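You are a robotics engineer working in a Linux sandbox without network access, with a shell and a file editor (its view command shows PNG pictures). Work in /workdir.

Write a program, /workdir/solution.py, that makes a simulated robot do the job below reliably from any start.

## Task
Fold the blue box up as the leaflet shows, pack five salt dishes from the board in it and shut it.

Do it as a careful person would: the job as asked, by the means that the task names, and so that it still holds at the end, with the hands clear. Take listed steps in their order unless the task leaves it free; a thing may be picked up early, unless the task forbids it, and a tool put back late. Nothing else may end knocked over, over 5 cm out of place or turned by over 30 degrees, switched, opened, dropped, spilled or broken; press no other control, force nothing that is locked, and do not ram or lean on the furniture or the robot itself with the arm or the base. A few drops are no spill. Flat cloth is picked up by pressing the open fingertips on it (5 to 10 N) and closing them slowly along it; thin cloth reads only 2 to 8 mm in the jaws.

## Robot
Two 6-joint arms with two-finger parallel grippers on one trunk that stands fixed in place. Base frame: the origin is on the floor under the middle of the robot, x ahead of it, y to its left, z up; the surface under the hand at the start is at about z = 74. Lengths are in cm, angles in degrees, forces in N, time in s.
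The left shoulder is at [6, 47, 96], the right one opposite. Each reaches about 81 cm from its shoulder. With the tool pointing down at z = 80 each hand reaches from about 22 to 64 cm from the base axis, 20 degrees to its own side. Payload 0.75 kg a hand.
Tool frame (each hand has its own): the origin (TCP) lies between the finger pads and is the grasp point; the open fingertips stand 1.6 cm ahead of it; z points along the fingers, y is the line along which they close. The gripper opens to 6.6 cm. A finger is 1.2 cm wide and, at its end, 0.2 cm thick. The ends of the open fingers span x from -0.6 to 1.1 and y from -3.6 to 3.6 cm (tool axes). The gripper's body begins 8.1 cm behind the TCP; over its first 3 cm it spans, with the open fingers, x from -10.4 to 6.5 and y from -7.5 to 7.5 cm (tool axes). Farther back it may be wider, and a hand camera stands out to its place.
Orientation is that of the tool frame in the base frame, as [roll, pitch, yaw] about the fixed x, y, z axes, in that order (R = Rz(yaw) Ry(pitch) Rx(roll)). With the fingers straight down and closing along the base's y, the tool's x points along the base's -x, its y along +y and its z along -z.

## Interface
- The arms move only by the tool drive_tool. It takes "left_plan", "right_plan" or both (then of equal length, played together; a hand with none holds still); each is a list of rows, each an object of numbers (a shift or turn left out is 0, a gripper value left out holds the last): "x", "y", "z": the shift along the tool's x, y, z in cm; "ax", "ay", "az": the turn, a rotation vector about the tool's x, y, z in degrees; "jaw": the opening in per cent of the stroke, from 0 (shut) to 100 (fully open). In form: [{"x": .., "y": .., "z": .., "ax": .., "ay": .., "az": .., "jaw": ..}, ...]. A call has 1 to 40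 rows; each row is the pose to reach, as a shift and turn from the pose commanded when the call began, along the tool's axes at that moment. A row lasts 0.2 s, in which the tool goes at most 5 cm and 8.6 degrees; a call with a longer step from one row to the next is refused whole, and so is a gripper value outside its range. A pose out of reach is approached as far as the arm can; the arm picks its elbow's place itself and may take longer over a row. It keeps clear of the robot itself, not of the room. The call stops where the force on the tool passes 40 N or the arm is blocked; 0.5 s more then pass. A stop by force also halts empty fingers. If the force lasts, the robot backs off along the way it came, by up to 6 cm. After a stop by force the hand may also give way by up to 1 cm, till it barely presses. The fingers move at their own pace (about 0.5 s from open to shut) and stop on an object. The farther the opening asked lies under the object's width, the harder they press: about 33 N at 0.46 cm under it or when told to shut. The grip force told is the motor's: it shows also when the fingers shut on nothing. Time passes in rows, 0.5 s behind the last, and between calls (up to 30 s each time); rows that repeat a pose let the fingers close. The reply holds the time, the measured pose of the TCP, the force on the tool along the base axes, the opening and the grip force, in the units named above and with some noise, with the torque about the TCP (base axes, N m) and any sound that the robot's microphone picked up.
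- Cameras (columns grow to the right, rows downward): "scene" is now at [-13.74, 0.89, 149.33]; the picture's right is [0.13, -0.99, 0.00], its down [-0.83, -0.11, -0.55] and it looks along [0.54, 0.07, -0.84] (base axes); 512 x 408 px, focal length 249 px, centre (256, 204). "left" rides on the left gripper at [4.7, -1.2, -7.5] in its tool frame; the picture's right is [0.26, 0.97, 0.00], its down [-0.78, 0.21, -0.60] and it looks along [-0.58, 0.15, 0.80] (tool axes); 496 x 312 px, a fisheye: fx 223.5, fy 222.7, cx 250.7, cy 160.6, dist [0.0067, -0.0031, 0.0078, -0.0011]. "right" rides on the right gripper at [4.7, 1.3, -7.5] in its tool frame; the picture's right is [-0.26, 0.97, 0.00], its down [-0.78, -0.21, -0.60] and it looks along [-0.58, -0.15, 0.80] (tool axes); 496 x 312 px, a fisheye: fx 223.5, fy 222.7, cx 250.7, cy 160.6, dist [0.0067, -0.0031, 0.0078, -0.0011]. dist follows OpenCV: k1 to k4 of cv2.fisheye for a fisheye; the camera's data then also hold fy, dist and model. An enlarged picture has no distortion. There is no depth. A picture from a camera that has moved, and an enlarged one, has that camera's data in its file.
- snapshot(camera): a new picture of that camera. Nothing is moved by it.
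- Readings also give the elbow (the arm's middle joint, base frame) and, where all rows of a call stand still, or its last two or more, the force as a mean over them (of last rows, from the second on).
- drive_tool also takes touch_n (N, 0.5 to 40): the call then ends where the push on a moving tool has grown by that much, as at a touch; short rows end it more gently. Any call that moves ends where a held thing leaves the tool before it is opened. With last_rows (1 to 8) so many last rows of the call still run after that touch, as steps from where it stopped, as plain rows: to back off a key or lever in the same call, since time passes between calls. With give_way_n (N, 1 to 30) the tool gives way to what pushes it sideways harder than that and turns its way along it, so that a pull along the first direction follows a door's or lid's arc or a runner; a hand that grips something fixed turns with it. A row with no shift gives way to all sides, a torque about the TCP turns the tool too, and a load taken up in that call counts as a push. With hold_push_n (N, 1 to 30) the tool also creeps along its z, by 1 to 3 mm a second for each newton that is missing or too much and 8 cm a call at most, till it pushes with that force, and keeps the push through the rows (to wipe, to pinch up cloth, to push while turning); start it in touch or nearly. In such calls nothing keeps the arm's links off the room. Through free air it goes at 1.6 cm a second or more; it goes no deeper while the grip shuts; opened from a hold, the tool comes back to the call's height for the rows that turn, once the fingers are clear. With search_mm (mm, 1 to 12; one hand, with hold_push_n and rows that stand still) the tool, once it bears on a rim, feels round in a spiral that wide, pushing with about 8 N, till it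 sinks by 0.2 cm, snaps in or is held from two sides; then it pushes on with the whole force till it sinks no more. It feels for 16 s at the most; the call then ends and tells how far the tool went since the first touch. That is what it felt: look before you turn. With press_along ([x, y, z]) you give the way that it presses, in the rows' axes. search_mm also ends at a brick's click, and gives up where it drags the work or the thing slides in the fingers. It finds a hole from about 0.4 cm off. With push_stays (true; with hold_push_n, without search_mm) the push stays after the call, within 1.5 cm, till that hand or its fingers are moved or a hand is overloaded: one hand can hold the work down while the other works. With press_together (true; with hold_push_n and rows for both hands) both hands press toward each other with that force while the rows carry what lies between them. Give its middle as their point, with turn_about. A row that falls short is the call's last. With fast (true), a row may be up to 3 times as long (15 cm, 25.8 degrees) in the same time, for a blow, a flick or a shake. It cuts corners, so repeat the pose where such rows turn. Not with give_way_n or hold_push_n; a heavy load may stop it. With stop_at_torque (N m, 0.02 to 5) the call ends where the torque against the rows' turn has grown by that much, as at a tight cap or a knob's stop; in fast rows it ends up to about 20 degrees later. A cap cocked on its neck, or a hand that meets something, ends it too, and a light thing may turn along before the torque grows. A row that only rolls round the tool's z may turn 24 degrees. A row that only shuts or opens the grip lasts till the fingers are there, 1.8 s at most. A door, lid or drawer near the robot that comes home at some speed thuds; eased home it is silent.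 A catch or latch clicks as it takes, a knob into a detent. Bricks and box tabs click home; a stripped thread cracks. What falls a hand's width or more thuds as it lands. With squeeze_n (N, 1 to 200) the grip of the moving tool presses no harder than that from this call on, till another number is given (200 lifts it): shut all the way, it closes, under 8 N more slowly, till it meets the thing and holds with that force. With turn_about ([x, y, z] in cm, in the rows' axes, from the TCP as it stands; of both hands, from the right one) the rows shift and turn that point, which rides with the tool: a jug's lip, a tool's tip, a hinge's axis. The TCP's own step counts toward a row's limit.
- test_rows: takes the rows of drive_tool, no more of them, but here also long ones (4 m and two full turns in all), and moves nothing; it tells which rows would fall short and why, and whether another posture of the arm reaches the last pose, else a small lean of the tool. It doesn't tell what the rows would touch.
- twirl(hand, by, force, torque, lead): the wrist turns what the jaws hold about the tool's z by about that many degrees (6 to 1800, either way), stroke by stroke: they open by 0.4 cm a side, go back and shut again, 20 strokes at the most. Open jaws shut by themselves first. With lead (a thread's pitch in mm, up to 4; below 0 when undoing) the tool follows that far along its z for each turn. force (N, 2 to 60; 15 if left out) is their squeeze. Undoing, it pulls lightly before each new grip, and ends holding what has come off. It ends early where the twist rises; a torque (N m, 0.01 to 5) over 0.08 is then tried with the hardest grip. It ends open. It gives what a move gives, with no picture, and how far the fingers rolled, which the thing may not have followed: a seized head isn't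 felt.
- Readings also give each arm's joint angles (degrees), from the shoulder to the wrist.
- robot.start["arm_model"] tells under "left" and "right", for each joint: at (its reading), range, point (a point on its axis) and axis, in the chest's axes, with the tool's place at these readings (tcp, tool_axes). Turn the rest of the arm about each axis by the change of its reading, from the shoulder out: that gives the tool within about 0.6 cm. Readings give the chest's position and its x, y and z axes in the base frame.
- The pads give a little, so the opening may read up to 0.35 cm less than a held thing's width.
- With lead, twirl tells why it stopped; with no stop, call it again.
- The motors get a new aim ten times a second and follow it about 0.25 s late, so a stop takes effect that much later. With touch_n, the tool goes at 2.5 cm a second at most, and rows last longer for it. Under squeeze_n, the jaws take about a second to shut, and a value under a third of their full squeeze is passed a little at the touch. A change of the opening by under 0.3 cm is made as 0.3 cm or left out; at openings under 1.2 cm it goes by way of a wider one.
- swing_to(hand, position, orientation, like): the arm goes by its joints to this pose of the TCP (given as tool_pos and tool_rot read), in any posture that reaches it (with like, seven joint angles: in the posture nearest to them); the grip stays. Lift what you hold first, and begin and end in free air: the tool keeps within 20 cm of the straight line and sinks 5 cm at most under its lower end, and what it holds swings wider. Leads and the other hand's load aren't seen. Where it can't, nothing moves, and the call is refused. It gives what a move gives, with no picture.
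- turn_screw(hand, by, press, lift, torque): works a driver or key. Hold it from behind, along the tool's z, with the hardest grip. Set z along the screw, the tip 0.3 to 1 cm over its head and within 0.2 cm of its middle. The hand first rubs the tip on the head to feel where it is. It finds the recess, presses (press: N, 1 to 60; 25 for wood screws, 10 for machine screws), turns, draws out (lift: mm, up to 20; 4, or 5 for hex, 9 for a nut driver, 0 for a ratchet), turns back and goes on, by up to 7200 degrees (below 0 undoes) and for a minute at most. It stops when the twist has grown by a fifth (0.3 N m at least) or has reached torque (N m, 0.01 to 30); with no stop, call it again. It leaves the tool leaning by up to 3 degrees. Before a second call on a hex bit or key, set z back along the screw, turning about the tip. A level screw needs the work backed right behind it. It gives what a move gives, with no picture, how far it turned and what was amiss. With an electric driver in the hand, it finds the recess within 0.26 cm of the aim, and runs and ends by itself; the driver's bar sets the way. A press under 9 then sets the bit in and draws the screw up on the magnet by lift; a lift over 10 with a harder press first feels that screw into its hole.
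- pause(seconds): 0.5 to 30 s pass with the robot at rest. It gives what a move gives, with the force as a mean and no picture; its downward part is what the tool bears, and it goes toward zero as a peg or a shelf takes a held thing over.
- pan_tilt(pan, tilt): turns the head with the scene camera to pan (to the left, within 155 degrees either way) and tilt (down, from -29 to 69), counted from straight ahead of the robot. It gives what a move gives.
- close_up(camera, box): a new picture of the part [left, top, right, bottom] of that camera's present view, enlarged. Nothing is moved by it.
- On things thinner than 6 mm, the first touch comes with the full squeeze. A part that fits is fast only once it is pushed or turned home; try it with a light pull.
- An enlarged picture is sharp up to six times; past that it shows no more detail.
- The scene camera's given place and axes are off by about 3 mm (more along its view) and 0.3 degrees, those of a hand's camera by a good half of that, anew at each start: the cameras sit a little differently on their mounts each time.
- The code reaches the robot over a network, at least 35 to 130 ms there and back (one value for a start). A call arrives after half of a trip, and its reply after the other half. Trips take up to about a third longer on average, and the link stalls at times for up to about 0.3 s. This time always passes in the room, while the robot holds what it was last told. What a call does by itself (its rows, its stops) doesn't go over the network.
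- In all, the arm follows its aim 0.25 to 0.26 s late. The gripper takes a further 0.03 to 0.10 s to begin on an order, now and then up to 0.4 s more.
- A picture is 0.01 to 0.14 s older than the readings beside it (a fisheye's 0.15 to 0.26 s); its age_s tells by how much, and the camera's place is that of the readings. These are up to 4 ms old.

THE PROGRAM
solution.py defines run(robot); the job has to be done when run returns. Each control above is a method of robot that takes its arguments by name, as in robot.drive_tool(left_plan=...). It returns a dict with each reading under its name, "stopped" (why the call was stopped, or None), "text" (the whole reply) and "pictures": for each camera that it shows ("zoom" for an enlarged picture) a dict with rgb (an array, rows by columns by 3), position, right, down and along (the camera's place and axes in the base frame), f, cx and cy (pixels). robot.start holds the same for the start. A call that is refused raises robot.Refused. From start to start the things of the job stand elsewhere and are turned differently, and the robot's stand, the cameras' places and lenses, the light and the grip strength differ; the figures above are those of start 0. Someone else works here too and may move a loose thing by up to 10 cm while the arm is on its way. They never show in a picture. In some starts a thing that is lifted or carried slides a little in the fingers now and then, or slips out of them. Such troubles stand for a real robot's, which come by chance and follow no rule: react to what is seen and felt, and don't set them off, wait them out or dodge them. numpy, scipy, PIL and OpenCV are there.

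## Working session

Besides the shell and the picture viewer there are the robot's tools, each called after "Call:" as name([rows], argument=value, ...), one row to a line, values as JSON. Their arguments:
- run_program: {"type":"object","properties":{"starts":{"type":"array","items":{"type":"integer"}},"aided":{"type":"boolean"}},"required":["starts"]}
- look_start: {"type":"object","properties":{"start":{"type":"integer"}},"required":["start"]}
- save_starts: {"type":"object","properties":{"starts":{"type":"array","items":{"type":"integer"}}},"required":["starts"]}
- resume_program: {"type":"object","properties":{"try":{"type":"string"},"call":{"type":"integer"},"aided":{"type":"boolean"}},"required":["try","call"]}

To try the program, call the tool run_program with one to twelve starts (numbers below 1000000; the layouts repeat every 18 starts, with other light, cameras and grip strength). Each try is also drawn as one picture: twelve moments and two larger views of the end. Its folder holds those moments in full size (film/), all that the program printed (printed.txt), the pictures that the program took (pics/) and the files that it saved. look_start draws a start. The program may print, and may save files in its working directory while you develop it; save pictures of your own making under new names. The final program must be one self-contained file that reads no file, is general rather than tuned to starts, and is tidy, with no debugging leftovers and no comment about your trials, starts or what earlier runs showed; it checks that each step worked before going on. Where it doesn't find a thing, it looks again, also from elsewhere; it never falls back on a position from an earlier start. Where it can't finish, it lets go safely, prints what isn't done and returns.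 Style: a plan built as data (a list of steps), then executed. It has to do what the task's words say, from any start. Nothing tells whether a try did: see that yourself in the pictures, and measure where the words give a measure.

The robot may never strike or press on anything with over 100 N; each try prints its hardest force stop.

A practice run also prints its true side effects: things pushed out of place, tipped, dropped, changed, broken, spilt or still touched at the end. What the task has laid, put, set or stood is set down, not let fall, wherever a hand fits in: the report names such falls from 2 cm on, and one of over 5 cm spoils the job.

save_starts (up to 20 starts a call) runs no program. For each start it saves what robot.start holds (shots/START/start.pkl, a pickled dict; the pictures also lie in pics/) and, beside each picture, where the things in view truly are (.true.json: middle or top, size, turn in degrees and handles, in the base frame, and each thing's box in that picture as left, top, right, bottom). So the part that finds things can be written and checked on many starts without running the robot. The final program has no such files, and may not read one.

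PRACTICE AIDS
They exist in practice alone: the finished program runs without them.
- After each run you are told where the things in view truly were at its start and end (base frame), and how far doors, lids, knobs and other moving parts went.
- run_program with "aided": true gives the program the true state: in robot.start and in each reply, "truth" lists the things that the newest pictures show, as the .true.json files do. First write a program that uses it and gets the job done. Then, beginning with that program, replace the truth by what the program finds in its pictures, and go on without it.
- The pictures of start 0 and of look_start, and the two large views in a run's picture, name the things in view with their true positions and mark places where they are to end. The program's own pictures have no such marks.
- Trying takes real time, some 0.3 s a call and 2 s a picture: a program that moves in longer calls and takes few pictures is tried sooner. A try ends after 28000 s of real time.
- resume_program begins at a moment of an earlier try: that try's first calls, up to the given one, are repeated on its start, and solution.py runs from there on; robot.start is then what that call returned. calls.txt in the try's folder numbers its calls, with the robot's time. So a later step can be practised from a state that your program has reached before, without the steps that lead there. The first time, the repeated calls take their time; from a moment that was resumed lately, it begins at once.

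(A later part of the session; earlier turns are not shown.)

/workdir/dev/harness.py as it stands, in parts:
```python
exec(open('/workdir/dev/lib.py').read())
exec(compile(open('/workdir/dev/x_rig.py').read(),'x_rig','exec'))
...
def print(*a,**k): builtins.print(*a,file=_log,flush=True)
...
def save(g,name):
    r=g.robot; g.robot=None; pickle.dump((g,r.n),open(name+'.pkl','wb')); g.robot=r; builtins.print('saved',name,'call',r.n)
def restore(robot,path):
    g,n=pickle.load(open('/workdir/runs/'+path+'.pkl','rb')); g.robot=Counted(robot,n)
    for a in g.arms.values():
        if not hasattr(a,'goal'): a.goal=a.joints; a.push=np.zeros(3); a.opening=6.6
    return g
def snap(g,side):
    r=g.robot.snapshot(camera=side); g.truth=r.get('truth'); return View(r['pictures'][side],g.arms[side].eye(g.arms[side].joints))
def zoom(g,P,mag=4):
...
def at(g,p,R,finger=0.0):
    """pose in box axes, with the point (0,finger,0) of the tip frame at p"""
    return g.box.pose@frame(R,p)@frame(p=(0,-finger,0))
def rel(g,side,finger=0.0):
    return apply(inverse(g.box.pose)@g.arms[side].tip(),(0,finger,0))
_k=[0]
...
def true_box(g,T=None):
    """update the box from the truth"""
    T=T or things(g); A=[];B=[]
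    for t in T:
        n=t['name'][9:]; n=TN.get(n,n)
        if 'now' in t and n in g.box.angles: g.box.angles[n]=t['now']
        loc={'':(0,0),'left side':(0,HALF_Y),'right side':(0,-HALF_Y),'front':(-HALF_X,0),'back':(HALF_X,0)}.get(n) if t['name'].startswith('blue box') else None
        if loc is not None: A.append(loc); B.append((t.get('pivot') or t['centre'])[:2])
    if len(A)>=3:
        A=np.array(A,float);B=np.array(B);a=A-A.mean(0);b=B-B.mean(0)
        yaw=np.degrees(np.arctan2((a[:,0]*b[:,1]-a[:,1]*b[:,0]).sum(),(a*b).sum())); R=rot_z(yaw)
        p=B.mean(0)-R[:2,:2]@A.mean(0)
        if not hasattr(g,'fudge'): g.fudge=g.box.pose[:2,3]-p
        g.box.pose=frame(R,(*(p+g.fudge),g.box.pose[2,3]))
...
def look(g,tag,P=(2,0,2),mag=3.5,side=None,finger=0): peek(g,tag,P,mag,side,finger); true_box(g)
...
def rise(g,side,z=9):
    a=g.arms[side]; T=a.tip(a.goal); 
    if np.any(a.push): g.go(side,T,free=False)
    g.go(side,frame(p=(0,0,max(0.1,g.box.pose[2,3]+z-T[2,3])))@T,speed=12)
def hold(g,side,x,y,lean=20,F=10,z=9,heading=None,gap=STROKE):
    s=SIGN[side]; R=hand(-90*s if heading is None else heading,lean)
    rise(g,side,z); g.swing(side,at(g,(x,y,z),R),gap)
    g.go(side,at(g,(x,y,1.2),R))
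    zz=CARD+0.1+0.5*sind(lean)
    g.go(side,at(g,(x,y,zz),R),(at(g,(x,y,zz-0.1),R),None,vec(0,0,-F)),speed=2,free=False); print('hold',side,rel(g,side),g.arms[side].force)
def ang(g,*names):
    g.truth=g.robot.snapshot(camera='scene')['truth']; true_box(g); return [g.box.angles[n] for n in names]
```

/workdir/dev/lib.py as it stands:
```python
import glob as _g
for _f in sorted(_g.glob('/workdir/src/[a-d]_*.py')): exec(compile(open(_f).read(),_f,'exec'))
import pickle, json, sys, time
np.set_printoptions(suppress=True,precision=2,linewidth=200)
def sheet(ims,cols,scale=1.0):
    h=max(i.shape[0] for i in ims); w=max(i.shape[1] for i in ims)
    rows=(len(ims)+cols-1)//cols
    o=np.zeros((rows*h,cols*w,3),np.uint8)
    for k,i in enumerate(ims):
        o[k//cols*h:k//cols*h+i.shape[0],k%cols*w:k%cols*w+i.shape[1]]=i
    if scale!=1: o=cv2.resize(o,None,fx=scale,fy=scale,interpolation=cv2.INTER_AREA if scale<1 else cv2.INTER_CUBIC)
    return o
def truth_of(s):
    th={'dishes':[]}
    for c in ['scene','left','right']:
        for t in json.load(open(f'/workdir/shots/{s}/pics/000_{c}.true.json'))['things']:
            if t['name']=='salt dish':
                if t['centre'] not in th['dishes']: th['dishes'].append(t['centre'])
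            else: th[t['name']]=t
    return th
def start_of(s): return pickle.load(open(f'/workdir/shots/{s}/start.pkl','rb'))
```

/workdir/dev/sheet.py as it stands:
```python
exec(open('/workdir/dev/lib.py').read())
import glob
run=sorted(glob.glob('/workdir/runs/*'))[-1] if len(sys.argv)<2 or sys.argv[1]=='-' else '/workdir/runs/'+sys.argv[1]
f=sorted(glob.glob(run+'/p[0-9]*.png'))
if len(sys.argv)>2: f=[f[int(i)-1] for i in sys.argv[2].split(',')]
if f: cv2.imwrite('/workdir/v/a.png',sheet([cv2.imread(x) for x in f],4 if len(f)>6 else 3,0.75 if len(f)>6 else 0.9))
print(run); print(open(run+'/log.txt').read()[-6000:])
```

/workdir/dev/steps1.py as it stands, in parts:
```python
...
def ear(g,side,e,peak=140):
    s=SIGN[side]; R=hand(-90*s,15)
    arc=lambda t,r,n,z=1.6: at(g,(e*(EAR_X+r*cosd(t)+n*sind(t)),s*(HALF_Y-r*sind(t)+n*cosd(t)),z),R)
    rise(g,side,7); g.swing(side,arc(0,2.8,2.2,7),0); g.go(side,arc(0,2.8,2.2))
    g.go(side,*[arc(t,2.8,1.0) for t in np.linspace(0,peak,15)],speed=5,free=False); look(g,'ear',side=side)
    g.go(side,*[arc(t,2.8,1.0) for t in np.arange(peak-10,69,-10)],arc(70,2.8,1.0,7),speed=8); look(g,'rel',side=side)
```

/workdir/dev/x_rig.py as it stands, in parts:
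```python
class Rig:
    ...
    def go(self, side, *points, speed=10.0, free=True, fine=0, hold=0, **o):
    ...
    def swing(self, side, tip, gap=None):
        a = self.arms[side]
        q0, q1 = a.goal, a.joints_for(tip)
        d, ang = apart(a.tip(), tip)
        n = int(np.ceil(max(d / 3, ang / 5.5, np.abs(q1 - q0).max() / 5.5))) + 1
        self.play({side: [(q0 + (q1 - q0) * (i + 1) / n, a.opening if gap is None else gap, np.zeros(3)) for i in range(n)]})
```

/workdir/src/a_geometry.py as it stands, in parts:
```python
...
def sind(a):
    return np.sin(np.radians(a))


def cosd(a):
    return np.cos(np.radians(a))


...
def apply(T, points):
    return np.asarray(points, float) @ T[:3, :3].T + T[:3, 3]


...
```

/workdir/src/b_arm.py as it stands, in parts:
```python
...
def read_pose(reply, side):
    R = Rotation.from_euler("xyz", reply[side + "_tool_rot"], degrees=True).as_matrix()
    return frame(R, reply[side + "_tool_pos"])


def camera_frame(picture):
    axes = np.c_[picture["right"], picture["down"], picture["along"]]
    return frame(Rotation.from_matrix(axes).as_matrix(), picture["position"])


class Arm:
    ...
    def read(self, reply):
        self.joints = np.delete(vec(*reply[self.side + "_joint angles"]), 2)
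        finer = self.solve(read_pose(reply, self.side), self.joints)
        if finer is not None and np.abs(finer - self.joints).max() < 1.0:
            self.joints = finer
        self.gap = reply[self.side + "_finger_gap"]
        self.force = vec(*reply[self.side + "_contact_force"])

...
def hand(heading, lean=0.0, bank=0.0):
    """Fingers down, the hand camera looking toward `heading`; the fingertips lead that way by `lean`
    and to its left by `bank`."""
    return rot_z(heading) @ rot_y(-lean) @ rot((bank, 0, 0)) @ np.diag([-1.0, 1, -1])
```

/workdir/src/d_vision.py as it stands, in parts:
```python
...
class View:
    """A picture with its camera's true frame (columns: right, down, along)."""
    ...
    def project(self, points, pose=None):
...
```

Call:
resume_program(try="007_start8", call=34, aided=true)

```text
start 8: the program ran to its end; ended at 96 s after 43 calls; force stops 0; side effects: none; picture: runs/015_start8/film.png
truly, at the start (base frame, cm): blue box middle [35.4, -13.8, 74.1], turned -86.0 degrees; salt dish middle [46.4, 22.6, 76.4], turned -100.0 degrees; blue box inside top [35.6, -13.8, 74.3], turned -86.0 degrees; salt dish middle [33.2, 17.3, 76.4], turned -100.0 degrees; salt dish middle [38.5, 24.0, 76.4], turned -100.0 degrees; salt dish middle [41.1, 15.8, 76.4], turned -100.0 degrees; salt dish middle [30.6, 25.5, 76.4], turned -100.0 degrees; board middle [37.8, 20.3, 74.6], turned -100.0 degrees; blue box left side middle [34.2, 1.3, 74.1], turned to 0.0 degrees (shut 90.0, open 0.0); blue box left back ear middle [42.3, 1.9, 74.1], turned to 0.0 degrees (shut 90.0, open 0.0); blue box left front ear middle [26.0, 0.6, 74.1], turned to 0.0 degrees (shut 90.0, open 0.0); blue box back wall middle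 [43.5, -13.1, 74.1], turned to -0.0 degrees (shut 90.0, open 0.0); blue box front wall middle [27.3, -14.4, 74.1], turned to -0.0 degrees (shut 90.0, open 0.0); blue box wall top middle [25.0, -14.6, 74.1], turned to -0.0 degrees (shut 90.0, open 0.0); blue box inner wall middle [22.8, -14.8, 74.1], turned to 0.0 degrees (shut 90.0, open 0.0); blue box left lid wing middle [50.3, 1.6, 74.1], turned to 0.0 degrees (shut 90.0, open 0.0)
truly, at the end (base frame, cm): blue box middle [35.0, -8.3, 74.1], turned -84.0 degrees; salt dish middle [46.4, 22.6, 76.4], turned -100.0 degrees; blue box inside top [35.2, -8.2, 74.3], turned -84.0 degrees; salt dish middle [33.2, 17.3, 76.4], turned -100.0 degrees; salt dish middle [38.5, 24.0, 76.4], turned -100.0 degrees; salt dish middle [41.1, 15.8, 76.4], turned -100.0 degrees; salt dish middle [30.6, 25.5, 76.4], turned -100.0 degrees; blue box left side middle [33.5, 6.8, 74.2], turned to 0.2 degrees (shut 90.0, open 0.0); blue box back wall middle [43.1, -7.4, 74.2], turned to 0.1 degrees (shut 90.0, open 0.0); blue box front wall middle [26.9, -9.1, 74.2], turned to 0.4 degrees (shut 90.0, open 0.0); blue box left back ear middle [41.5, 7.6, 74.2], turned to 0.3 degrees (shut 90.0, open 0.0); blue box left front ear middle [25.3, 5.9, 74.2], turned to 1.2 degrees (shut 90.0, open 0.0); blue box wall top middle [24.7, -9.3, 74.2], turned to 0.3 degrees (shut 90.0, open 0.0); blue box inner wall middle [22.4, -9.6, 74.2], turned to 0.1 degrees (shut 90.0, open 0.0); blue box lid middle [50.7, -6.7, 74.2], turned to -0.1 degrees (shut 90.0, open 0.0); blue box left lid wing middle [49.5, 7.4, 74.2], turned to 0.8 degrees (shut 90.0, open 0.0)
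truly, parts that move: blue box left side turns from 90 (shut) to 0 (open) degrees: 0 at the start, 0 to 0.2 on the way, 0.2 at the end; blue box left back ear turns from 90 (shut) to 0 (open) degrees: 0 at the start, 0 to 0.3 on the way, 0.3 at the end; blue box left front ear turns from 90 (shut) to 0 (open) degrees: 0 at the start, 0 to 1.4 on the way, 1.2 at the end; blue box back wall turns from 90 (shut) to 0 (open) degrees: -0 at the start, -0.1 to 6.2 on the way, 0.1 at the end; blue box front wall turns from 90 (shut) to 0 (open) degrees: -0 at the start, -0 to 1.2 on the way, 0.4 at the end; blue box wall top turns from 90 (shut) to 0 (open) degrees: -0 at the start, -0 to 0.3 on the way, 0.3 at the end; blue box inner wall turns from 90 (shut) to 0 (open) degrees: 0 at the start, 0 to 0.1 on the way, 0.1 at the end; blue box left lid wing turns from 90 (shut) to 0 (open) degrees: 0 at the start, 0 to 4.7 on the way, 0.8 at the end
```

```bash
cd /workdir && python3 dev/sheet.py
```

```text
/workdir/runs/015_start8
down flap 0.0 [ -0.12 -11.79   0.24] [ -0.09 -17.38   0.02] 5.59 [0.04 0.03]
shut flap 0.5 [ -0.19 -11.77   0.22] [ -0.19 -16.99   0.03] 5.23 [0.02 0.  ]
10 flap 0.1 [ -0.16 -11.8    0.26] [ -0.14 -15.69   0.63] 3.91 [ 0.06 -0.25]
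20 flap 0.1 [ -0.16 -11.97   0.28] [ -0.18 -13.66   0.68] 1.74 [ 0.06 -1.11]
35 flap 0.1 [ -0.17 -12.59   0.63] [ -0.17 -12.59   0.63] 0.0 [ 0.03 -1.33]
50 flap 0.1 [ -0.08 -12.1    0.89] [ -0.08 -12.1    0.89] 0.0 [ 0.03 -1.33]
65 flap 0.1 [  0.06 -11.69   0.99] [  0.06 -11.69   0.99] 0.0 [ 0.03 -1.33]
end [35.5, -15.1, 74.1] 5.0 tilt 0 | 
rest flap 0.5 [  0.13 -11.03   6.17] [  0.07 -15.27  11.21] 6.59 [ 0.07 -0.1 ]
down flap 0.1 [-0.52  4.59  0.4 ] [-0.49 10.26  0.22] 5.67 [0.7  7.54]
shut flap 0.1 [-0.3   6.96  0.34] [-0.28  9.67  0.26] 2.71 [0.42 6.26]
10 flap 0.1 [-0.3   7.77  0.22] [-0.3   7.77  0.22] 0.0 [0.36 6.32]
20 flap 0.1 [-0.37  7.63  0.28] [-0.37  7.63  0.28] 0.0 [0.25 6.28]
35 flap 0.1 [-0.5   7.44  0.34] [-0.5   7.44  0.34] 0.0 [0.12 6.21]
50 flap 0.1 [-0.5   7.13  0.62] [-0.5   7.13  0.62] 0.0 [0.12 6.14]
65 flap 0.1 [-0.09  6.86  1.15] [-0.09  6.86  1.15] 0.0 [0.12 6.14]
end [35.1, -7.8, 74.2] 6.0 tilt 0 | 
rest flap 0.2 [-0.    5.56  6.28] [ 0.13  9.86 11.28] 6.59 [0.01 5.65]
```

```bash
cd /workdir && cat runs/009_start8/printed.txt | tail -5; cat > solution.py <<'E'
import sys; sys.path.insert(0,'/workdir/dev')
from harness import *
def run(robot):
    g=restore(robot,'012_start8/held'); side='right'; s=-1; a=g.arms[side]
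    gap=6.6; f=s*gap/2; R=hand(0,0,50); z=0.14
    arc=lambda t,r,z=z: at(g,(0,s*(HALF_Y+r*cosd(t)),z+r*sind(t)),R,f)
    rise(g,side,4); g.swing(side,arc(0,4.4,6),gap)
    g.go(side,arc(0,4.4,1.0),fine=1); g.go(side,arc(0,4.4),speed=2,fine=2); print(rel(g,side,f))
    def rep(t):
        A,=ang(g,'right side'); p=rel(g,side,f); d=vec(s*p[1]-HALF_Y,p[2]-CARD/2)
        print(t,'flap %.1f'%A,p,'r %.2f up %.2f'%(d@(cosd(A),sind(A)),d@(-sind(A),cosd(A))),a.gap,a.joints-a.goal,g.box.pose[:2,3]); return A
    for t in (0,3,6,9,12,16,20,25,30,40,50):
        g.go(side,arc(t,3.5),speed=2,free=False); A=rep(t)
        if t>8 and A<t/3: break
    r=g.robot.close_up(camera='right',box=[150,60,400,230]); cv2.imwrite('p01.png',r['pictures']['zoom']['rgb'][:,:,::-1])
    g.go(side,arc(t,5),speed=4); A=rep('rest')
    if A>8:
        R=hand(0,0,30)
        g.go(side,arc(20,5),arc(5,5),arc(5,3.5),*[arc(t,3) for t in range(15,61,5)],speed=4,free=False); rep(60)
        g.go(side,*[arc(t,3) for t in range(65,91,5)],speed=4,free=False); rep(90)
        g.go(side,arc(40,3)); rep('free')
        g.go(side,arc(30,1.2)); rep('free')
        g.go(side,*[arc(t,1.2) for t in range(40,91,10)],speed=2,free=False); rep(90)
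        g.go(side,arc(110,1.2),speed=2,free=False); rep(110)
E
```

```text
saved held call 38
saved down call 44
saved lifted call 54
```

Call:
resume_program(try="012_start8", call=39, aided=true)

```text
start 8: the program ran to its end; ended at 79 s after 18 calls; force stops 0; side effects: gift box is still touched; picture: runs/016_start8/film.png
truly, at the start (base frame, cm): blue box middle [35.4, -13.8, 74.1], turned -86.0 degrees; salt dish middle [46.4, 22.6, 76.4], turned -100.0 degrees; blue box inside top [35.6, -13.8, 74.3], turned -86.0 degrees; salt dish middle [33.2, 17.3, 76.4], turned -100.0 degrees; salt dish middle [38.5, 24.0, 76.4], turned -100.0 degrees; salt dish middle [41.1, 15.8, 76.4], turned -100.0 degrees; salt dish middle [30.6, 25.5, 76.4], turned -100.0 degrees; board middle [37.8, 20.3, 74.6], turned -100.0 degrees; blue box left side middle [34.2, 1.3, 74.1], turned to 0.0 degrees (shut 90.0, open 0.0); blue box left back ear middle [42.3, 1.9, 74.1], turned to 0.0 degrees (shut 90.0, open 0.0); blue box left front ear middle [26.0, 0.6, 74.1], turned to 0.0 degrees (shut 90.0, open 0.0); blue box back wall middle [43.5, -13.1, 74.1], turned to -0.0 degrees (shut 90.0, open 0.0); blue box front wall middle [27.3, -14.4, 74.1], turned to -0.0 degrees (shut 90.0, open 0.0); blue box wall top middle [25.0, -14.6, 74.1], turned to -0.0 degrees (shut 90.0, open 0.0); blue box inner wall middle [22.8, -14.8, 74.1], turned to 0.0 degrees (shut 90.0, open 0.0); blue box left lid wing middle [50.3, 1.6, 74.1], turned to 0.0 degrees (shut 90.0, open 0.0)
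truly, at the end (base frame, cm): blue box middle [35.4, -13.8, 74.1], turned -86.0 degrees; blue box inside top [35.6, -13.7, 74.3], turned -86.0 degrees; salt dish middle [33.2, 17.3, 76.4], turned -100.0 degrees; salt dish middle [38.5, 24.0, 76.4], turned -100.0 degrees; salt dish middle [41.1, 15.8, 76.4], turned -100.0 degrees; salt dish middle [30.6, 25.5, 76.4], turned -100.0 degrees; blue box right side middle [36.6, -28.8, 74.2], turned to 0.9 degrees (shut 90.0, open 0.0); blue box right back ear middle [44.6, -28.2, 74.2], turned to 0.0 degrees (shut 90.0, open 0.0); blue box right front ear middle [28.3, -29.4, 74.2], turned to 0.0 degrees (shut 90.0, open 0.0); blue box left side middle [34.2, 1.3, 74.1], turned to 0.0 degrees (shut 90.0, open 0.0); blue box front wall middle [27.3, -14.4, 74.2], turned to 0.0 degrees (shut 90.0, open 0.0); blue box back wall middle [43.5, -13.1, 74.1], turned to 0.0 degrees (shut 90.0, open 0.0); blue box wall top middle [25.0, -14.6, 74.2], turned to -0.0 degrees (shut 90.0, open 0.0); blue box left back ear middle [42.2, 1.9, 74.1], turned to 0.0 degrees (shut 90.0, open 0.0); blue box left front ear middle [26.0, 0.7, 74.2], turned to 0.0 degrees (shut 90.0, open 0.0); blue box inner wall middle [22.8, -14.7, 74.2], turned to -0.0 degrees (shut 90.0, open 0.0)
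truly, parts that move: blue box left side turns from 90 (shut) to 0 (open) degrees: 0 at the start, 0 to 0 on the way, 0 at the end; blue box left back ear turns from 90 (shut) to 0 (open) degrees: 0 at the start, 0 to 0 on the way, 0 at the end; blue box left front ear turns from 90 (shut) to 0 (open) degrees: 0 at the start, 0 to 0 on the way, 0 at the end; blue box back wall turns from 90 (shut) to 0 (open) degrees: -0 at the start, -0 to -0 on the way, 0 at the end; blue box front wall turns from 90 (shut) to 0 (open) degrees: -0 at the start, -0 to -0 on the way, 0 at the end; blue box wall top turns from 90 (shut) to 0 (open) degrees: -0 at the start, -0 to -0 on the way, -0 at the end; blue box inner wall turns from 90 (shut) to 0 (open) degrees: 0 at the start, 0 to 0 on the way, -0 at the end; blue box left lid wing turns from 90 (shut) to 0 (open) degrees: 0 at the start, 0 to 0 on the way, 0 at the end
```

```bash
cd /workdir && python3 dev/sheet.py
```

```text
/workdir/runs/016_start8
[  0.   -17.38   0.14]
0 flap 0.0 [  0.13 -16.88   0.15] r 3.73 up 0.02 6.59 [-0.28 -0.11 -0.05 -0.15 -0.2  -0.07] [ 35.44 -13.78]
3 flap 0.0 [  0.02 -16.86   0.18] r 3.71 up 0.05 6.59 [-0.23  0.08  0.2   0.18 -0.34 -0.45] [ 35.44 -13.76]
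6 flap 0.4 [  0.04 -16.86   0.29] r 3.71 up 0.13 6.59 [-0.29  0.24  0.11  0.17 -0.34 -0.67] [ 35.44 -13.76]
9 flap 2.8 [  0.04 -16.88   0.46] r 3.74 up 0.14 6.59 [-0.39  0.29  0.16  0.31 -0.3  -0.83] [ 35.44 -13.74]
rest flap 0.9 [ -0.17 -17.75   0.8 ] r 4.61 up 0.60 6.59 [ 0.37  0.38  0.12  0.53  0.26 -0.7 ] [ 35.42 -13.74]
```

```bash
cd /workdir && sed -i 's/if t>8 and A<t\/3: break/if t>15 and A<3: break/; s/g.go(side,arc(t,3.5),speed=2/g.go(side,arc(t,3.15),speed=2/' solution.py
```

```text
(no output)
```

Call:
resume_program(try="012_start8", call=39, aided=true)

```text
start 8: the program ran to its end; ended at 96 s after 44 calls; force stops 0; side effects: gift box is still touched; gift box right side is still touched; picture: runs/017_start8/film.png
truly, at the start (base frame, cm): blue box middle [35.4, -13.8, 74.1], turned -86.0 degrees; salt dish middle [46.4, 22.6, 76.4], turned -100.0 degrees; blue box inside top [35.6, -13.8, 74.3], turned -86.0 degrees; salt dish middle [33.2, 17.3, 76.4], turned -100.0 degrees; salt dish middle [38.5, 24.0, 76.4], turned -100.0 degrees; salt dish middle [41.1, 15.8, 76.4], turned -100.0 degrees; salt dish middle [30.6, 25.5, 76.4], turned -100.0 degrees; board middle [37.8, 20.3, 74.6], turned -100.0 degrees; blue box left side middle [34.2, 1.3, 74.1], turned to 0.0 degrees (shut 90.0, open 0.0); blue box left back ear middle [42.3, 1.9, 74.1], turned to 0.0 degrees (shut 90.0, open 0.0); blue box left front ear middle [26.0, 0.6, 74.1], turned to 0.0 degrees (shut 90.0, open 0.0); blue box back wall middle [43.5, -13.1, 74.1], turned to -0.0 degrees (shut 90.0, open 0.0); blue box front wall middle [27.3, -14.4, 74.1], turned to -0.0 degrees (shut 90.0, open 0.0); blue box wall top middle [25.0, -14.6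, 74.1], turned to -0.0 degrees (shut 90.0, open 0.0); blue box inner wall middle [22.8, -14.8, 74.1], turned to 0.0 degrees (shut 90.0, open 0.0); blue box left lid wing middle [50.3, 1.6, 74.1], turned to 0.0 degrees (shut 90.0, open 0.0)
truly, at the end (base frame, cm): blue box middle [35.5, -13.5, 74.1], turned -85.0 degrees; salt dish middle [46.4, 22.6, 76.4], turned -100.0 degrees; blue box inside top [35.7, -13.5, 74.3], turned -85.0 degrees; salt dish middle [33.2, 17.3, 76.4], turned -100.0 degrees; salt dish middle [38.5, 24.0, 76.4], turned -100.0 degrees; salt dish middle [41.1, 15.8, 76.4], turned -100.0 degrees; salt dish middle [30.6, 25.5, 76.4], turned -100.0 degrees; blue box right side middle [36.7, -27.3, 76.0], turned to 71.5 degrees (shut 90.0, open 0.0); blue box right back ear middle [44.7, -26.6, 76.0], turned to 0.0 degrees (shut 90.0, open 0.0); blue box right front ear middle [28.5, -27.9, 76.0], turned to -0.0 degrees (shut 90.0, open 0.0); blue box left side middle [34.2, 1.5, 74.2], turned to 0.1 degrees (shut 90.0, open 0.0); blue box front wall middle [27.4, -14.2, 74.2], turned to 0.0 degrees (shut 90.0, open 0.0); blue box back wall middle [43.6, -12.8, 74.1], turned to 0.1 degrees (shut 90.0, open 0.0); blue box wall top middle [25.1, -14.4, 74.2], turned to -0.0 degrees (shut 90.0, open 0.0); blue box left back ear middle [42.3, 2.2, 74.2], turned to 0.1 degrees (shut 90.0, open 0.0); blue box left front ear middle [26.0, 0.8, 74.2], turned to 0.0 degrees (shut 90.0, open 0.0)
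truly, parts that move: blue box left side turns from 90 (shut) to 0 (open) degrees: 0 at the start, 0 to 0.1 on the way, 0.1 at the end; blue box left back ear turns from 90 (shut) to 0 (open) degrees: 0 at the start, 0 to 0.1 on the way, 0.1 at the end; blue box left front ear turns from 90 (shut) to 0 (open) degrees: 0 at the start, 0 to 0 on the way, 0 at the end; blue box back wall turns from 90 (shut) to 0 (open) degrees: -0 at the start, -0 to 0.1 on the way, 0.1 at the end; blue box front wall turns from 90 (shut) to 0 (open) degrees: -0 at the start, -0 to -0 on the way, 0 at the end; blue box wall top turns from 90 (shut) to 0 (open) degrees: -0 at the start, -0 to -0 on the way, -0 at the end; blue box inner wall turns from 90 (shut) to 0 (open) degrees: 0 at the start, 0 to 0 on the way, -0 at the end; blue box left lid wing turns from 90 (shut) to 0 (open) degrees: 0 at the start, 0 to 0 on the way, 0 at the end
```

```bash
cd /workdir && python3 dev/sheet.py
```

```text
/workdir/runs/017_start8
[ -0.01 -17.4    0.14]
0 flap 0.0 [  0.21 -16.91   0.15] r 3.76 up 0.02 6.59 [-0.75 -0.3   0.19 -0.18 -0.42 -0.44] [ 35.44 -13.72]
3 flap 0.0 [  0.25 -16.92   0.15] r 3.77 up 0.01 6.59 [-0.75 -0.03  0.07 -0.23 -0.63 -0.4 ] [ 35.42 -13.7 ]
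6 flap 0.6 [  0.2  -16.92   0.19] r 3.77 up 0.01 6.59 [-0.78  0.21  0.02 -0.09 -0.68 -0.51] [ 35.42 -13.68]
9 flap 0.7 [ -0.11 -16.9    0.29] r 3.75 up 0.11 6.59 [-0.77  0.24  0.14 -0.78 -0.47  0.13] [ 35.42 -13.68]
12 flap 1.8 [ -0.09 -16.9    0.36] r 3.75 up 0.11 6.59 [-0.77  0.4   0.03 -0.89 -0.53  0.09] [ 35.42 -13.68]
16 flap 5.0 [ -0.09 -16.88   0.58] r 3.75 up 0.12 6.59 [-0.83  0.41 -0.02 -1.06 -0.46  0.12] [ 35.42 -13.68]
20 flap 7.9 [ -0.1  -16.83   0.77] r 3.73 up 0.13 6.59 [-0.8   0.38  0.02 -1.09 -0.56  0.16] [ 35.42 -13.68]
25 flap 10.6 [ -0.08 -16.78   0.94] r 3.72 up 0.12 6.59 [-0.91  0.56 -0.07 -1.11 -0.55  0.03] [ 35.44 -13.68]
30 flap 14.3 [ -0.08 -16.75   1.22] r 3.75 up 0.16 6.59 [-0.95  0.43 -0.02 -1.32 -0.56  0.26] [ 35.44 -13.64]
40 flap 20.5 [ -0.13 -16.64   1.59] r 3.78 up 0.14 6.59 [-1.33  0.61 -0.03 -1.23 -0.49 -0.25] [ 35.48 -13.58]
50 flap 32.0 [ -0.1  -16.3    2.25] r 3.79 up 0.12 6.59 [-1.37  0.04  0.19 -1.2  -0.52  0.22] [ 35.54 -13.5 ]
rest flap 11.5 [ -0.07 -16.31   3.85] r 3.84 up 3.01 6.59 [ 0.1   0.18  0.02  0.08 -0.08 -0.29] [ 35.56 -13.5 ]
60 flap 56.5 [  0.16 -14.96   2.55] r 3.01 up -0.17 6.59 [-0.23  0.15  0.12 -0.17 -0.66 -0.19] [ 35.54 -13.5 ]
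90 flap 83.4 [  0.19 -13.58   3.05] r 2.95 up -0.09 6.59 [-0.53 -0.08  0.32  0.05 -0.54 -0.88] [ 35.54 -13.5 ]
free flap 48.1 [  0.1  -15.37   2.08] r 2.93 up -0.35 6.59 [ 0.11 -0.1   0.18  0.62 -0.41 -1.01] [ 35.54 -13.5 ]
free flap 48.0 [  0.1  -14.39   0.78] r 1.31 up -0.49 6.59 [-0.22 -0.08 -0.08 -0.56  0.01  0.16] [ 35.54 -13.5 ]
90 flap 64.0 [  0.13 -13.72   1.06] r 1.08 up -0.11 6.59 [-0.8   0.38  0.04 -0.27 -0.12 -0.5 ] [ 35.54 -13.5 ]
110 flap 71.5 [  0.19 -13.56   1.05] r 0.99 up -0.10 6.59 [-0.99  0.09  0.3  -0.52 -0.48 -0.2 ] [ 35.54 -13.5 ]
```

```bash
cd /workdir && cat > solution.py <<'E'
import sys; sys.path.insert(0,'/workdir/dev')
from harness import *
def trial(g,side,bank,F,u,gap=6.6,pic=False):
    s=SIGN[side]; a=g.arms[side]; name=side+' side'; A0,=ang(g,name); out=g.box.pose[:3,1]*s
    R=hand(0,0,-s*(bank-A0)); f=s*gap/2
    arc=lambda t,r,h=0: at(g,(0,s*(HALF_Y+r*cosd(t)-u*sind(t)),h+CARD/2+r*sind(t)+u*cosd(t)),R,f)
    rise(g,side,4); g.swing(side,arc(A0,4.4,4),gap)
    g.go(side,arc(A0,4.4,1.0),fine=1); g.go(side,arc(A0,4.4),speed=2,fine=1)
    P=lambda t: -F*(out*cosd(t)+Z_AXIS*sind(t))
    g.go(side,arc(A0,3.9),(arc(A0,3.75),None,P(A0)),speed=2,free=False); txt=''
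    for t in A0+vec(0,6,12,16,20,24,28,32):
        g.go(side,(arc(t,3.75),None,P(t)),speed=2,free=False); A,=ang(g,name); p=rel(g,side,f)
        d=vec(s*p[1]-HALF_Y,p[2]-CARD/2)
        txt+=' %.0f(%.2f %.2f %.2f)'%(A-A0,p[0],d@(cosd(A),sind(A)),d@(-sind(A),cosd(A)))
        if pic and t-A0 in(0,16):
            u0=View({**g.robot.start['pictures'][side]},a.eye(a.joints)).project(apply(a.tip(),(0,f,0))) if 0 else PIX[side]
            r=g.robot.close_up(camera=side,box=[int(u0[0]-40),int(u0[1]-30),int(u0[0]+40),int(u0[1]+20)]); _k[0]+=1; cv2.imwrite('p%02d.png'%_k[0],r['pictures']['zoom']['rgb'][:,:,::-1])
        if t-A0>14 and A-A0<2: break
    g.go(side,arc(t,3.85),arc(t,5.2),speed=4); print(side,bank,F,u,'from',A0,txt,'rest',ang(g,name),g.box.pose[:2,3])
from harness import _k
st=start_of(8); PIX={}
for sd in SIDES:
    p=st['pictures'][sd]; PIX[sd]=View(p,camera_frame(p)).project(apply(read_pose(st,sd)@TIP,(0,SIGN[sd]*3.3,0)))
def run(robot):
    g=restore(robot,'012_start8/held')
    for k,(bank,F,u) in enumerate(((10,4,0.03),(10,7,-0.12),(20,4,-0.08),(30,4,-0.04),(40,4,0.0))): trial(g,'right',bank,F,u,pic=k in(1,3))
E
```

```text
(no output)
```

Call:
resume_program(try="012_start8", call=39, aided=true)

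```text
start 8: the program ran to its end; ended at 131 s after 113 calls; force stops 0; side effects: gift box is still touched; picture: runs/018_start8/film.png
truly, at the start (base frame, cm): blue box middle [35.4, -13.8, 74.1], turned -86.0 degrees; salt dish middle [46.4, 22.6, 76.4], turned -100.0 degrees; blue box inside top [35.6, -13.8, 74.3], turned -86.0 degrees; salt dish middle [33.2, 17.3, 76.4], turned -100.0 degrees; salt dish middle [38.5, 24.0, 76.4], turned -100.0 degrees; salt dish middle [41.1, 15.8, 76.4], turned -100.0 degrees; salt dish middle [30.6, 25.5, 76.4], turned -100.0 degrees; board middle [37.8, 20.3, 74.6], turned -100.0 degrees; blue box left side middle [34.2, 1.3, 74.1], turned to 0.0 degrees (shut 90.0, open 0.0); blue box left back ear middle [42.3, 1.9, 74.1], turned to 0.0 degrees (shut 90.0, open 0.0); blue box left front ear middle [26.0, 0.6, 74.1], turned to 0.0 degrees (shut 90.0, open 0.0); blue box back wall middle [43.5, -13.1, 74.1], turned to -0.0 degrees (shut 90.0, open 0.0); blue box front wall middle [27.3, -14.4, 74.1], turned to -0.0 degrees (shut 90.0, open 0.0); blue box wall top middle [25.0, -14.6, 74.1], turned to -0.0 degrees (shut 90.0, open 0.0); blue box inner wall middle [22.8, -14.8, 74.1], turned to 0.0 degrees (shut 90.0, open 0.0); blue box left lid wing middle [50.3, 1.6, 74.1], turned to 0.0 degrees (shut 90.0, open 0.0)
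truly, at the end (base frame, cm): blue box middle [35.2, -13.3, 74.1], turned -87.0 degrees; salt dish middle [46.4, 22.6, 76.4], turned -100.0 degrees; blue box inside top [35.4, -13.3, 74.3], turned -87.0 degrees; salt dish middle [33.2, 17.3, 76.4], turned -100.0 degrees; salt dish middle [38.5, 24.0, 76.4], turned -100.0 degrees; salt dish middle [41.1, 15.8, 76.4], turned -100.0 degrees; salt dish middle [30.6, 25.5, 76.4], turned -100.0 degrees; blue box right side middle [35.9, -28.3, 74.6], turned to 12.7 degrees (shut 90.0, open 0.0); blue box back wall middle [43.3, -12.9, 74.1], turned to 0.1 degrees (shut 90.0, open 0.0); blue box front wall middle [27.1, -13.6, 74.2], turned to -0.0 degrees (shut 90.0, open 0.0); blue box left side middle [34.5, 1.8, 74.2], turned to 0.1 degrees (shut 90.0, open 0.0); blue box right back ear middle [43.9, -27.9, 74.6], turned to 0.1 degrees (shut 90.0, open 0.0); blue box right front ear middle [27.6, -28.7, 74.6], turned to -0.0 degrees (shut 90.0, open 0.0); blue box wall top middle [24.8, -13.7, 74.2], turned to -0.0 degrees (shut 90.0, open 0.0); blue box left back ear middle [42.6, 2.1, 74.2], turned to 0.1 degrees (shut 90.0, open 0.0); blue box left front ear middle [26.3, 1.4, 74.2], turned to 0.0 degrees (shut 90.0, open 0.0)
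truly, parts that move: blue box left side turns from 90 (shut) to 0 (open) degrees: 0 at the start, 0 to 0.1 on the way, 0.1 at the end; blue box left back ear turns from 90 (shut) to 0 (open) degrees: 0 at the start, 0 to 0.1 on the way, 0.1 at the end; blue box left front ear turns from 90 (shut) to 0 (open) degrees: 0 at the start, 0 to 0 on the way, 0 at the end; blue box back wall turns from 90 (shut) to 0 (open) degrees: -0 at the start, -0 to 0.1 on the way, 0.1 at the end; blue box front wall turns from 90 (shut) to 0 (open) degrees: -0 at the start, -0 to -0 on the way, -0 at the end; blue box wall top turns from 90 (shut) to 0 (open) degrees: -0 at the start, -0 to -0 on the way, -0 at the end; blue box inner wall turns from 90 (shut) to 0 (open) degrees: 0 at the start, 0 to 0 on the way, -0 at the end; blue box left lid wing turns from 90 (shut) to 0 (open) degrees: 0 at the start, 0 to 0 on the way, 0 at the end
```

```bash
cd /workdir && python3 dev/sheet.py
```

```text
/workdir/runs/018_start8
right 10 4 0.03 from 0.0  -0(-0.04 3.79 -0.06) 2(-0.05 3.80 -0.05) 8(-0.06 3.80 -0.08) 11(-0.01 3.77 -0.07) 0(-0.33 2.62 1.22) rest [0.0] [ 35.38 -13.6 ]
right 10 7 -0.12 from 0.0  0(-0.19 3.81 -0.11) 1(-0.14 3.77 -0.13) 7(-0.15 3.82 -0.12) 11(-0.11 3.80 -0.13) 13(-0.20 3.82 -0.11) 18(-0.13 3.81 -0.13) 24(-0.13 3.81 -0.13) 26(-0.14 3.79 -0.09) rest [7.1] [ 35.22 -13.2 ]
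right 20 4 -0.08 from 7.1  -1(0.08 3.77 -0.09) 3(0.09 3.81 -0.08) 9(0.08 3.80 -0.07) 13(0.07 3.78 -0.05) 16(0.08 3.80 -0.03) 0(-0.28 2.66 1.49) rest [7.6] [ 35.22 -13.24]
right 30 4 -0.04 from 7.6  0(-0.16 3.80 -0.03) 2(-0.16 3.77 -0.07) 2(-0.34 2.97 0.75) 2(-0.43 2.82 1.09) rest [9.2] [ 35.26 -13.26]
right 40 4 0.0 from 9.2  -0(0.05 3.78 0.01) 3(-0.16 3.74 0.09) 9(-0.16 3.74 0.12) 11(-0.16 3.74 0.13) 16(-0.16 3.74 0.15) 19(-0.17 3.76 0.14) 23(-0.17 3.77 0.16) 27(-0.14 3.75 0.17) rest [12.7] [ 35.26 -13.26]
```

View /workdir/v/a.png

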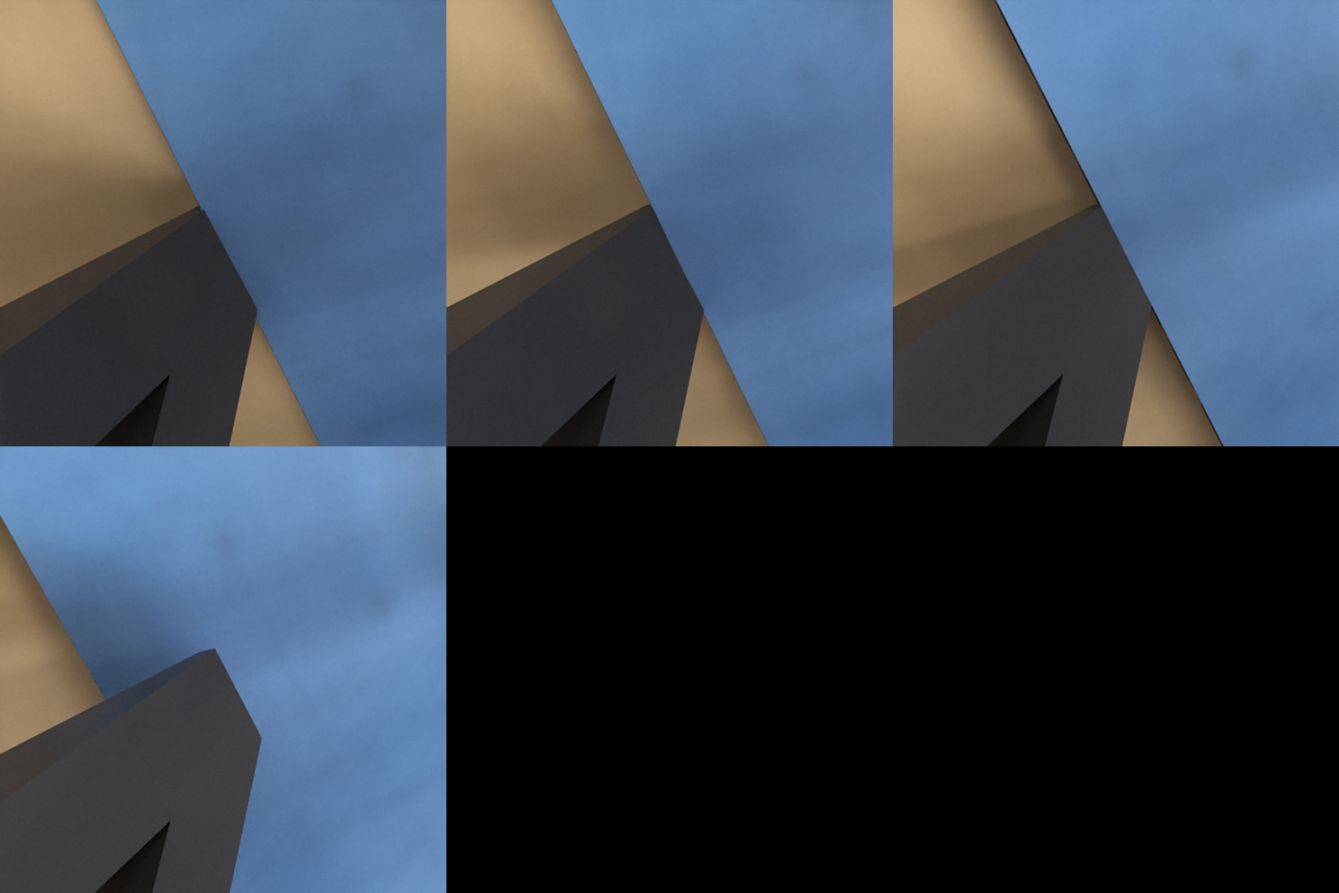

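```bash
cd /workdir && python3 - <<'E'
s=open('dev/steps1.py').read()
i=s.index('def ear')
s='''from harness import *
def side_wall(g,side,bank=42,F=5,z=0.12,peak=138):
    s=SIGN[side]; R=hand(0,0,-s*bank); out=g.box.pose[:3,1]*s; f=s*3.3
    arc=lambda t,r,n=0,R=R,z=z: at(g,(0,s*(HALF_Y+r*cosd(t)+n*sind(t)),z+r*sind(t)-n*cosd(t)),R,f)
    rise(g,side); g.swing(side,arc(0,4.3,z=8),6.6)
    g.go(side,arc(0,4.3,z=1),fine=1)
    g.go(side,arc(0,4.3),speed=2,fine=1); a=rel(g,side,f)
    P=lambda t: -F*(out*cosd(t)+Z_AXIS*sind(t))
    g.go(side,arc(0,3.9),(arc(0,3.75),None,P(0)),speed=2,free=False); print('edge',a,rel(g,side,f))
    g.go(side,*[(arc(t,3.75),None,P(t)) for t in np.arange(3,46,3)],speed=3,free=False); look(g,'lift',side=side,finger=f)
    R=hand(0,0,-s*30)
    g.go(side,arc(45,3.85),arc(45,5.2),arc(20,5.2,R=R),arc(5,5,R=R),speed=5); look(g,'rel',side=side,finger=f)
    g.go(side,arc(5,3.9,R=R),*[arc(t,3.1,0.15,R,0.14) for t in np.linspace(18,peak,21)],speed=4,free=False); look(g,'over',side=side,finger=f)
    g.go(side,*[arc(t,3.1,0.15,R,0.14) for t in np.arange(peak,69,-10)],arc(70,6,R=R),speed=6); look(g,'rel',side=side,finger=f)
'''+s[i:]
open('dev/steps1.py','w').write(s)
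E
cat > solution.py <<'E'
import sys; sys.path.insert(0,'/workdir/dev')
from steps1 import *
def run(robot):
    g=restore(robot,'007_start8/cal'); look(g,'start')
    hold(g,'left',0,6); side_wall(g,'right'); rise(g,'left'); g.swing('left',at(g,(0,18,12),hand(-60,20)))
    hold(g,'right',0,-6); side_wall(g,'left'); save(g,'sides')
    ear(g,'left',-1); ear(g,'left',1); rise(g,'right');g.swing('right',at(g,(0,-18,12),hand(60,20)))
    hold(g,'left',0,6); ear(g,'right',-1); ear(g,'right',1); save(g,'ears')
E
```

```text
(no output)
```

Call:
resume_program(try="007_start8", call=34, aided=true)

```text
start 8: the program ran to its end; ended at 177 s after 77 calls; force stops 2, the hardest at 47 N; side effects: gift box is still touched; picture: runs/019_start8/film.png
truly, at the start (base frame, cm): blue box middle [35.4, -13.8, 74.1], turned -86.0 degrees; salt dish middle [46.4, 22.6, 76.4], turned -100.0 degrees; blue box inside top [35.6, -13.8, 74.3], turned -86.0 degrees; salt dish middle [33.2, 17.3, 76.4], turned -100.0 degrees; salt dish middle [38.5, 24.0, 76.4], turned -100.0 degrees; salt dish middle [41.1, 15.8, 76.4], turned -100.0 degrees; salt dish middle [30.6, 25.5, 76.4], turned -100.0 degrees; board middle [37.8, 20.3, 74.6], turned -100.0 degrees; blue box left side middle [34.2, 1.3, 74.1], turned to 0.0 degrees (shut 90.0, open 0.0); blue box left back ear middle [42.3, 1.9, 74.1], turned to 0.0 degrees (shut 90.0, open 0.0); blue box left front ear middle [26.0, 0.6, 74.1], turned to 0.0 degrees (shut 90.0, open 0.0); blue box back wall middle [43.5, -13.1, 74.1], turned to -0.0 degrees (shut 90.0, open 0.0); blue box front wall middle [27.3, -14.4, 74.1], turned to -0.0 degrees (shut 90.0, open 0.0); blue box wall top middle [25.0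, -14.6, 74.1], turned to -0.0 degrees (shut 90.0, open 0.0); blue box inner wall middle [22.8, -14.8, 74.1], turned to 0.0 degrees (shut 90.0, open 0.0); blue box left lid wing middle [50.3, 1.6, 74.1], turned to 0.0 degrees (shut 90.0, open 0.0)
truly, at the end (base frame, cm): blue box middle [36.5, -6.4, 74.1], turned -84.0 degrees; salt dish middle [46.2, 22.9, 76.4], turned -100.0 degrees; salt dish middle [33.1, 17.5, 76.4], turned -100.0 degrees; salt dish middle [38.3, 24.3, 76.4], turned -100.0 degrees; salt dish middle [41.0, 16.1, 76.4], turned -100.0 degrees; salt dish middle [30.4, 25.6, 76.4], turned -100.0 degrees; blue box front wall middle [28.4, -7.3, 74.2], turned to 0.3 degrees (shut 90.0, open 0.0); blue box right back ear middle [46.0, -20.2, 75.3], turned to -1.5 degrees (shut 90.0, open 0.0); blue box wall top middle [26.1, -7.5, 74.2], turned to -0.0 degrees (shut 90.0, open 0.0); blue box back wall middle [44.6, -5.6, 74.1], turned to 0.0 degrees (shut 90.0, open 0.0); blue box right side middle [38.0, -21.0, 75.4], turned to 38.6 degrees (shut 90.0, open 0.0); blue box inner wall middle [23.9, -7.8, 74.2], turned to -0.0 degrees (shut 90.0, open 0.0); blue box right lid wing middle [53.9, -18.8, 74.2], turned to 0.0 degrees (shut 90.0, open 0.0); blue box right front ear middle [29.8, -21.9, 75.3], turned to -0.9 degrees (shut 90.0, open 0.0); blue box lid middle [52.1, -4.8, 74.2], turned to 0.0 degrees (shut 90.0, open 0.0); blue box left side middle [34.9, 8.6, 74.2], turned to 0.1 degrees (shut 90.0, open 0.0)
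truly, parts that move: blue box left side turns from 90 (shut) to 0 (open) degrees: 0 at the start, 0 to 0.1 on the way, 0.1 at the end; blue box left back ear turns from 90 (shut) to 0 (open) degrees: 0 at the start, 0 to 0.1 on the way, 0.1 at the end; blue box left front ear turns from 90 (shut) to 0 (open) degrees: 0 at the start, 0 to 0.5 on the way, 0.5 at the end; blue box back wall turns from 90 (shut) to 0 (open) degrees: -0 at the start, -0.2 to 0.1 on the way, 0 at the end; blue box front wall turns from 90 (shut) to 0 (open) degrees: -0 at the start, -0 to 0.5 on the way, 0.3 at the end; blue box wall top turns from 90 (shut) to 0 (open) degrees: -0 at the start, -0 to -0 on the way, -0 at the end; blue box inner wall turns from 90 (shut) to 0 (open) degrees: 0 at the start, 0 to 0 on the way, -0 at the end; blue box left lid wing turns from 90 (shut) to 0 (open) degrees: 0 at the start, 0 to 0 on the way, 0 at the end
saved sides call 76
saved ears call 111
```

```bash
cd /workdir && python3 dev/sheet.py
```

```text
/workdir/runs/019_start8
start [35.4, -13.8, 74.1] 4.0 tilt 0 | 
hold left [-0.07  6.18  0.4 ] [  5.8 -11.   14.7]
edge [  0.05 -17.29   0.12] [ -0.32 -16.7    0.13]
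lift [35.4, -13.6, 74.1] 4.0 tilt 0 | rs=37 [ -0.46 -15.84   2.54] [  9.1 -12.   -6.1] 6.59
rel [35.4, -13.6, 74.1] 4.0 tilt 0 | rs=13 [  0.1  -18.02   0.6 ] [-5.5 -0.5  5.3] 6.59
over [35.4, -13.6, 74.1] 4.0 tilt 0 | rs=132 [  0.04 -11.25   2.35] [-11.9  -9.7   5.8] 6.59
rel [35.4, -13.6, 74.1] 4.0 tilt 0 | rs=67 [ -0.1  -15.38   5.57] [12.   6.4 -8. ] 6.59
hold right [-0.1  -5.94  0.44] [ 2.1  0.1 15.6]
edge [-0.02 17.42  0.06] [-0.12 16.89  0.2 ]
lift [35.3, -13.7, 74.1] 4.0 tilt 0 | rs=67 [-1.08 15.52  2.22] [-0.7  0.9 -8. ] 6.59
rel [35.3, -13.7, 74.1] 4.0 tilt 0 | rs=67 [-0.38 18.44  0.33] [-1.7  3.2  5.4] 6.59
over [35.3, -13.7, 74.1] 4.0 tilt 0 | rs=67 [ 0.07 11.05  2.21] [-9.9 16.   3.8] 6.59
rel [35.3, -13.7, 74.1] 4.0 tilt 0 | rs=67 [ 0.02 15.26  5.39] [  9.4 -14.2  -8. ] 6.59
ear [35.3, -13.7, 74.1] 4.0 tilt 0 | rs=67 [-4.28 10.54  1.53] [-5.5  9.   3.9] 0.0
rel [35.3, -13.7, 74.1] 4.0 tilt 0 | rs=67 [-7.74 10.86  6.61] [ 0.6  1.9 -8.4] 0.0
ear [35.3, -13.7, 74.1] 4.0 tilt 0 | rs=67 [ 4.33 10.67  1.09] [ 15.4 -21.   -7.1] 0.0
rel [35.3, -13.7, 74.1] 4.0 tilt 0 | rs=67 [ 7.6  11.11  6.52] [ 0.1  1.6 -8.5] 0.0
hold left [-0.04  6.02  0.4 ] [ 12.4 -19.   13.5]
NOTE stopped in row 3 (right hand): the force on the tool passed its limit at 42 N (the readings are from after the stop); the commanded pose is now the measured one []
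NOTE stopped in row 3 (right hand): the force on the tool passed its limit at 47 N (the readings are from after the stop); the commanded pose is now the measured one []
ear [35.6, -13.3, 74.2] 4.0 tilt 0 | rs=60 [ -8.28 -15.12   3.07] [-11.6 -14.8  23.2] 0.04
rel [36.5, -7.0, 74.2] 6.0 tilt 0 | rs=52 [ -7.85 -11.19   6.97] [ -2.   -1.1 -11.2] 0.0
ear [36.5, -6.4, 74.1] 6.0 tilt 0 | rs=39 [  3.91 -10.42   1.05] [15.  10.2 -7.6] 0.0
rel [36.5, -6.4, 74.1] 6.0 tilt 0 | rs=39 [  7.41 -10.6    6.25] [-2.7 -1.9 -9.1] 0.0
```

```bash
cd /workdir && python3 dev/sheet.py - 2,3,4,5,6,7 >/dev/null
```

```text
(no output)
```

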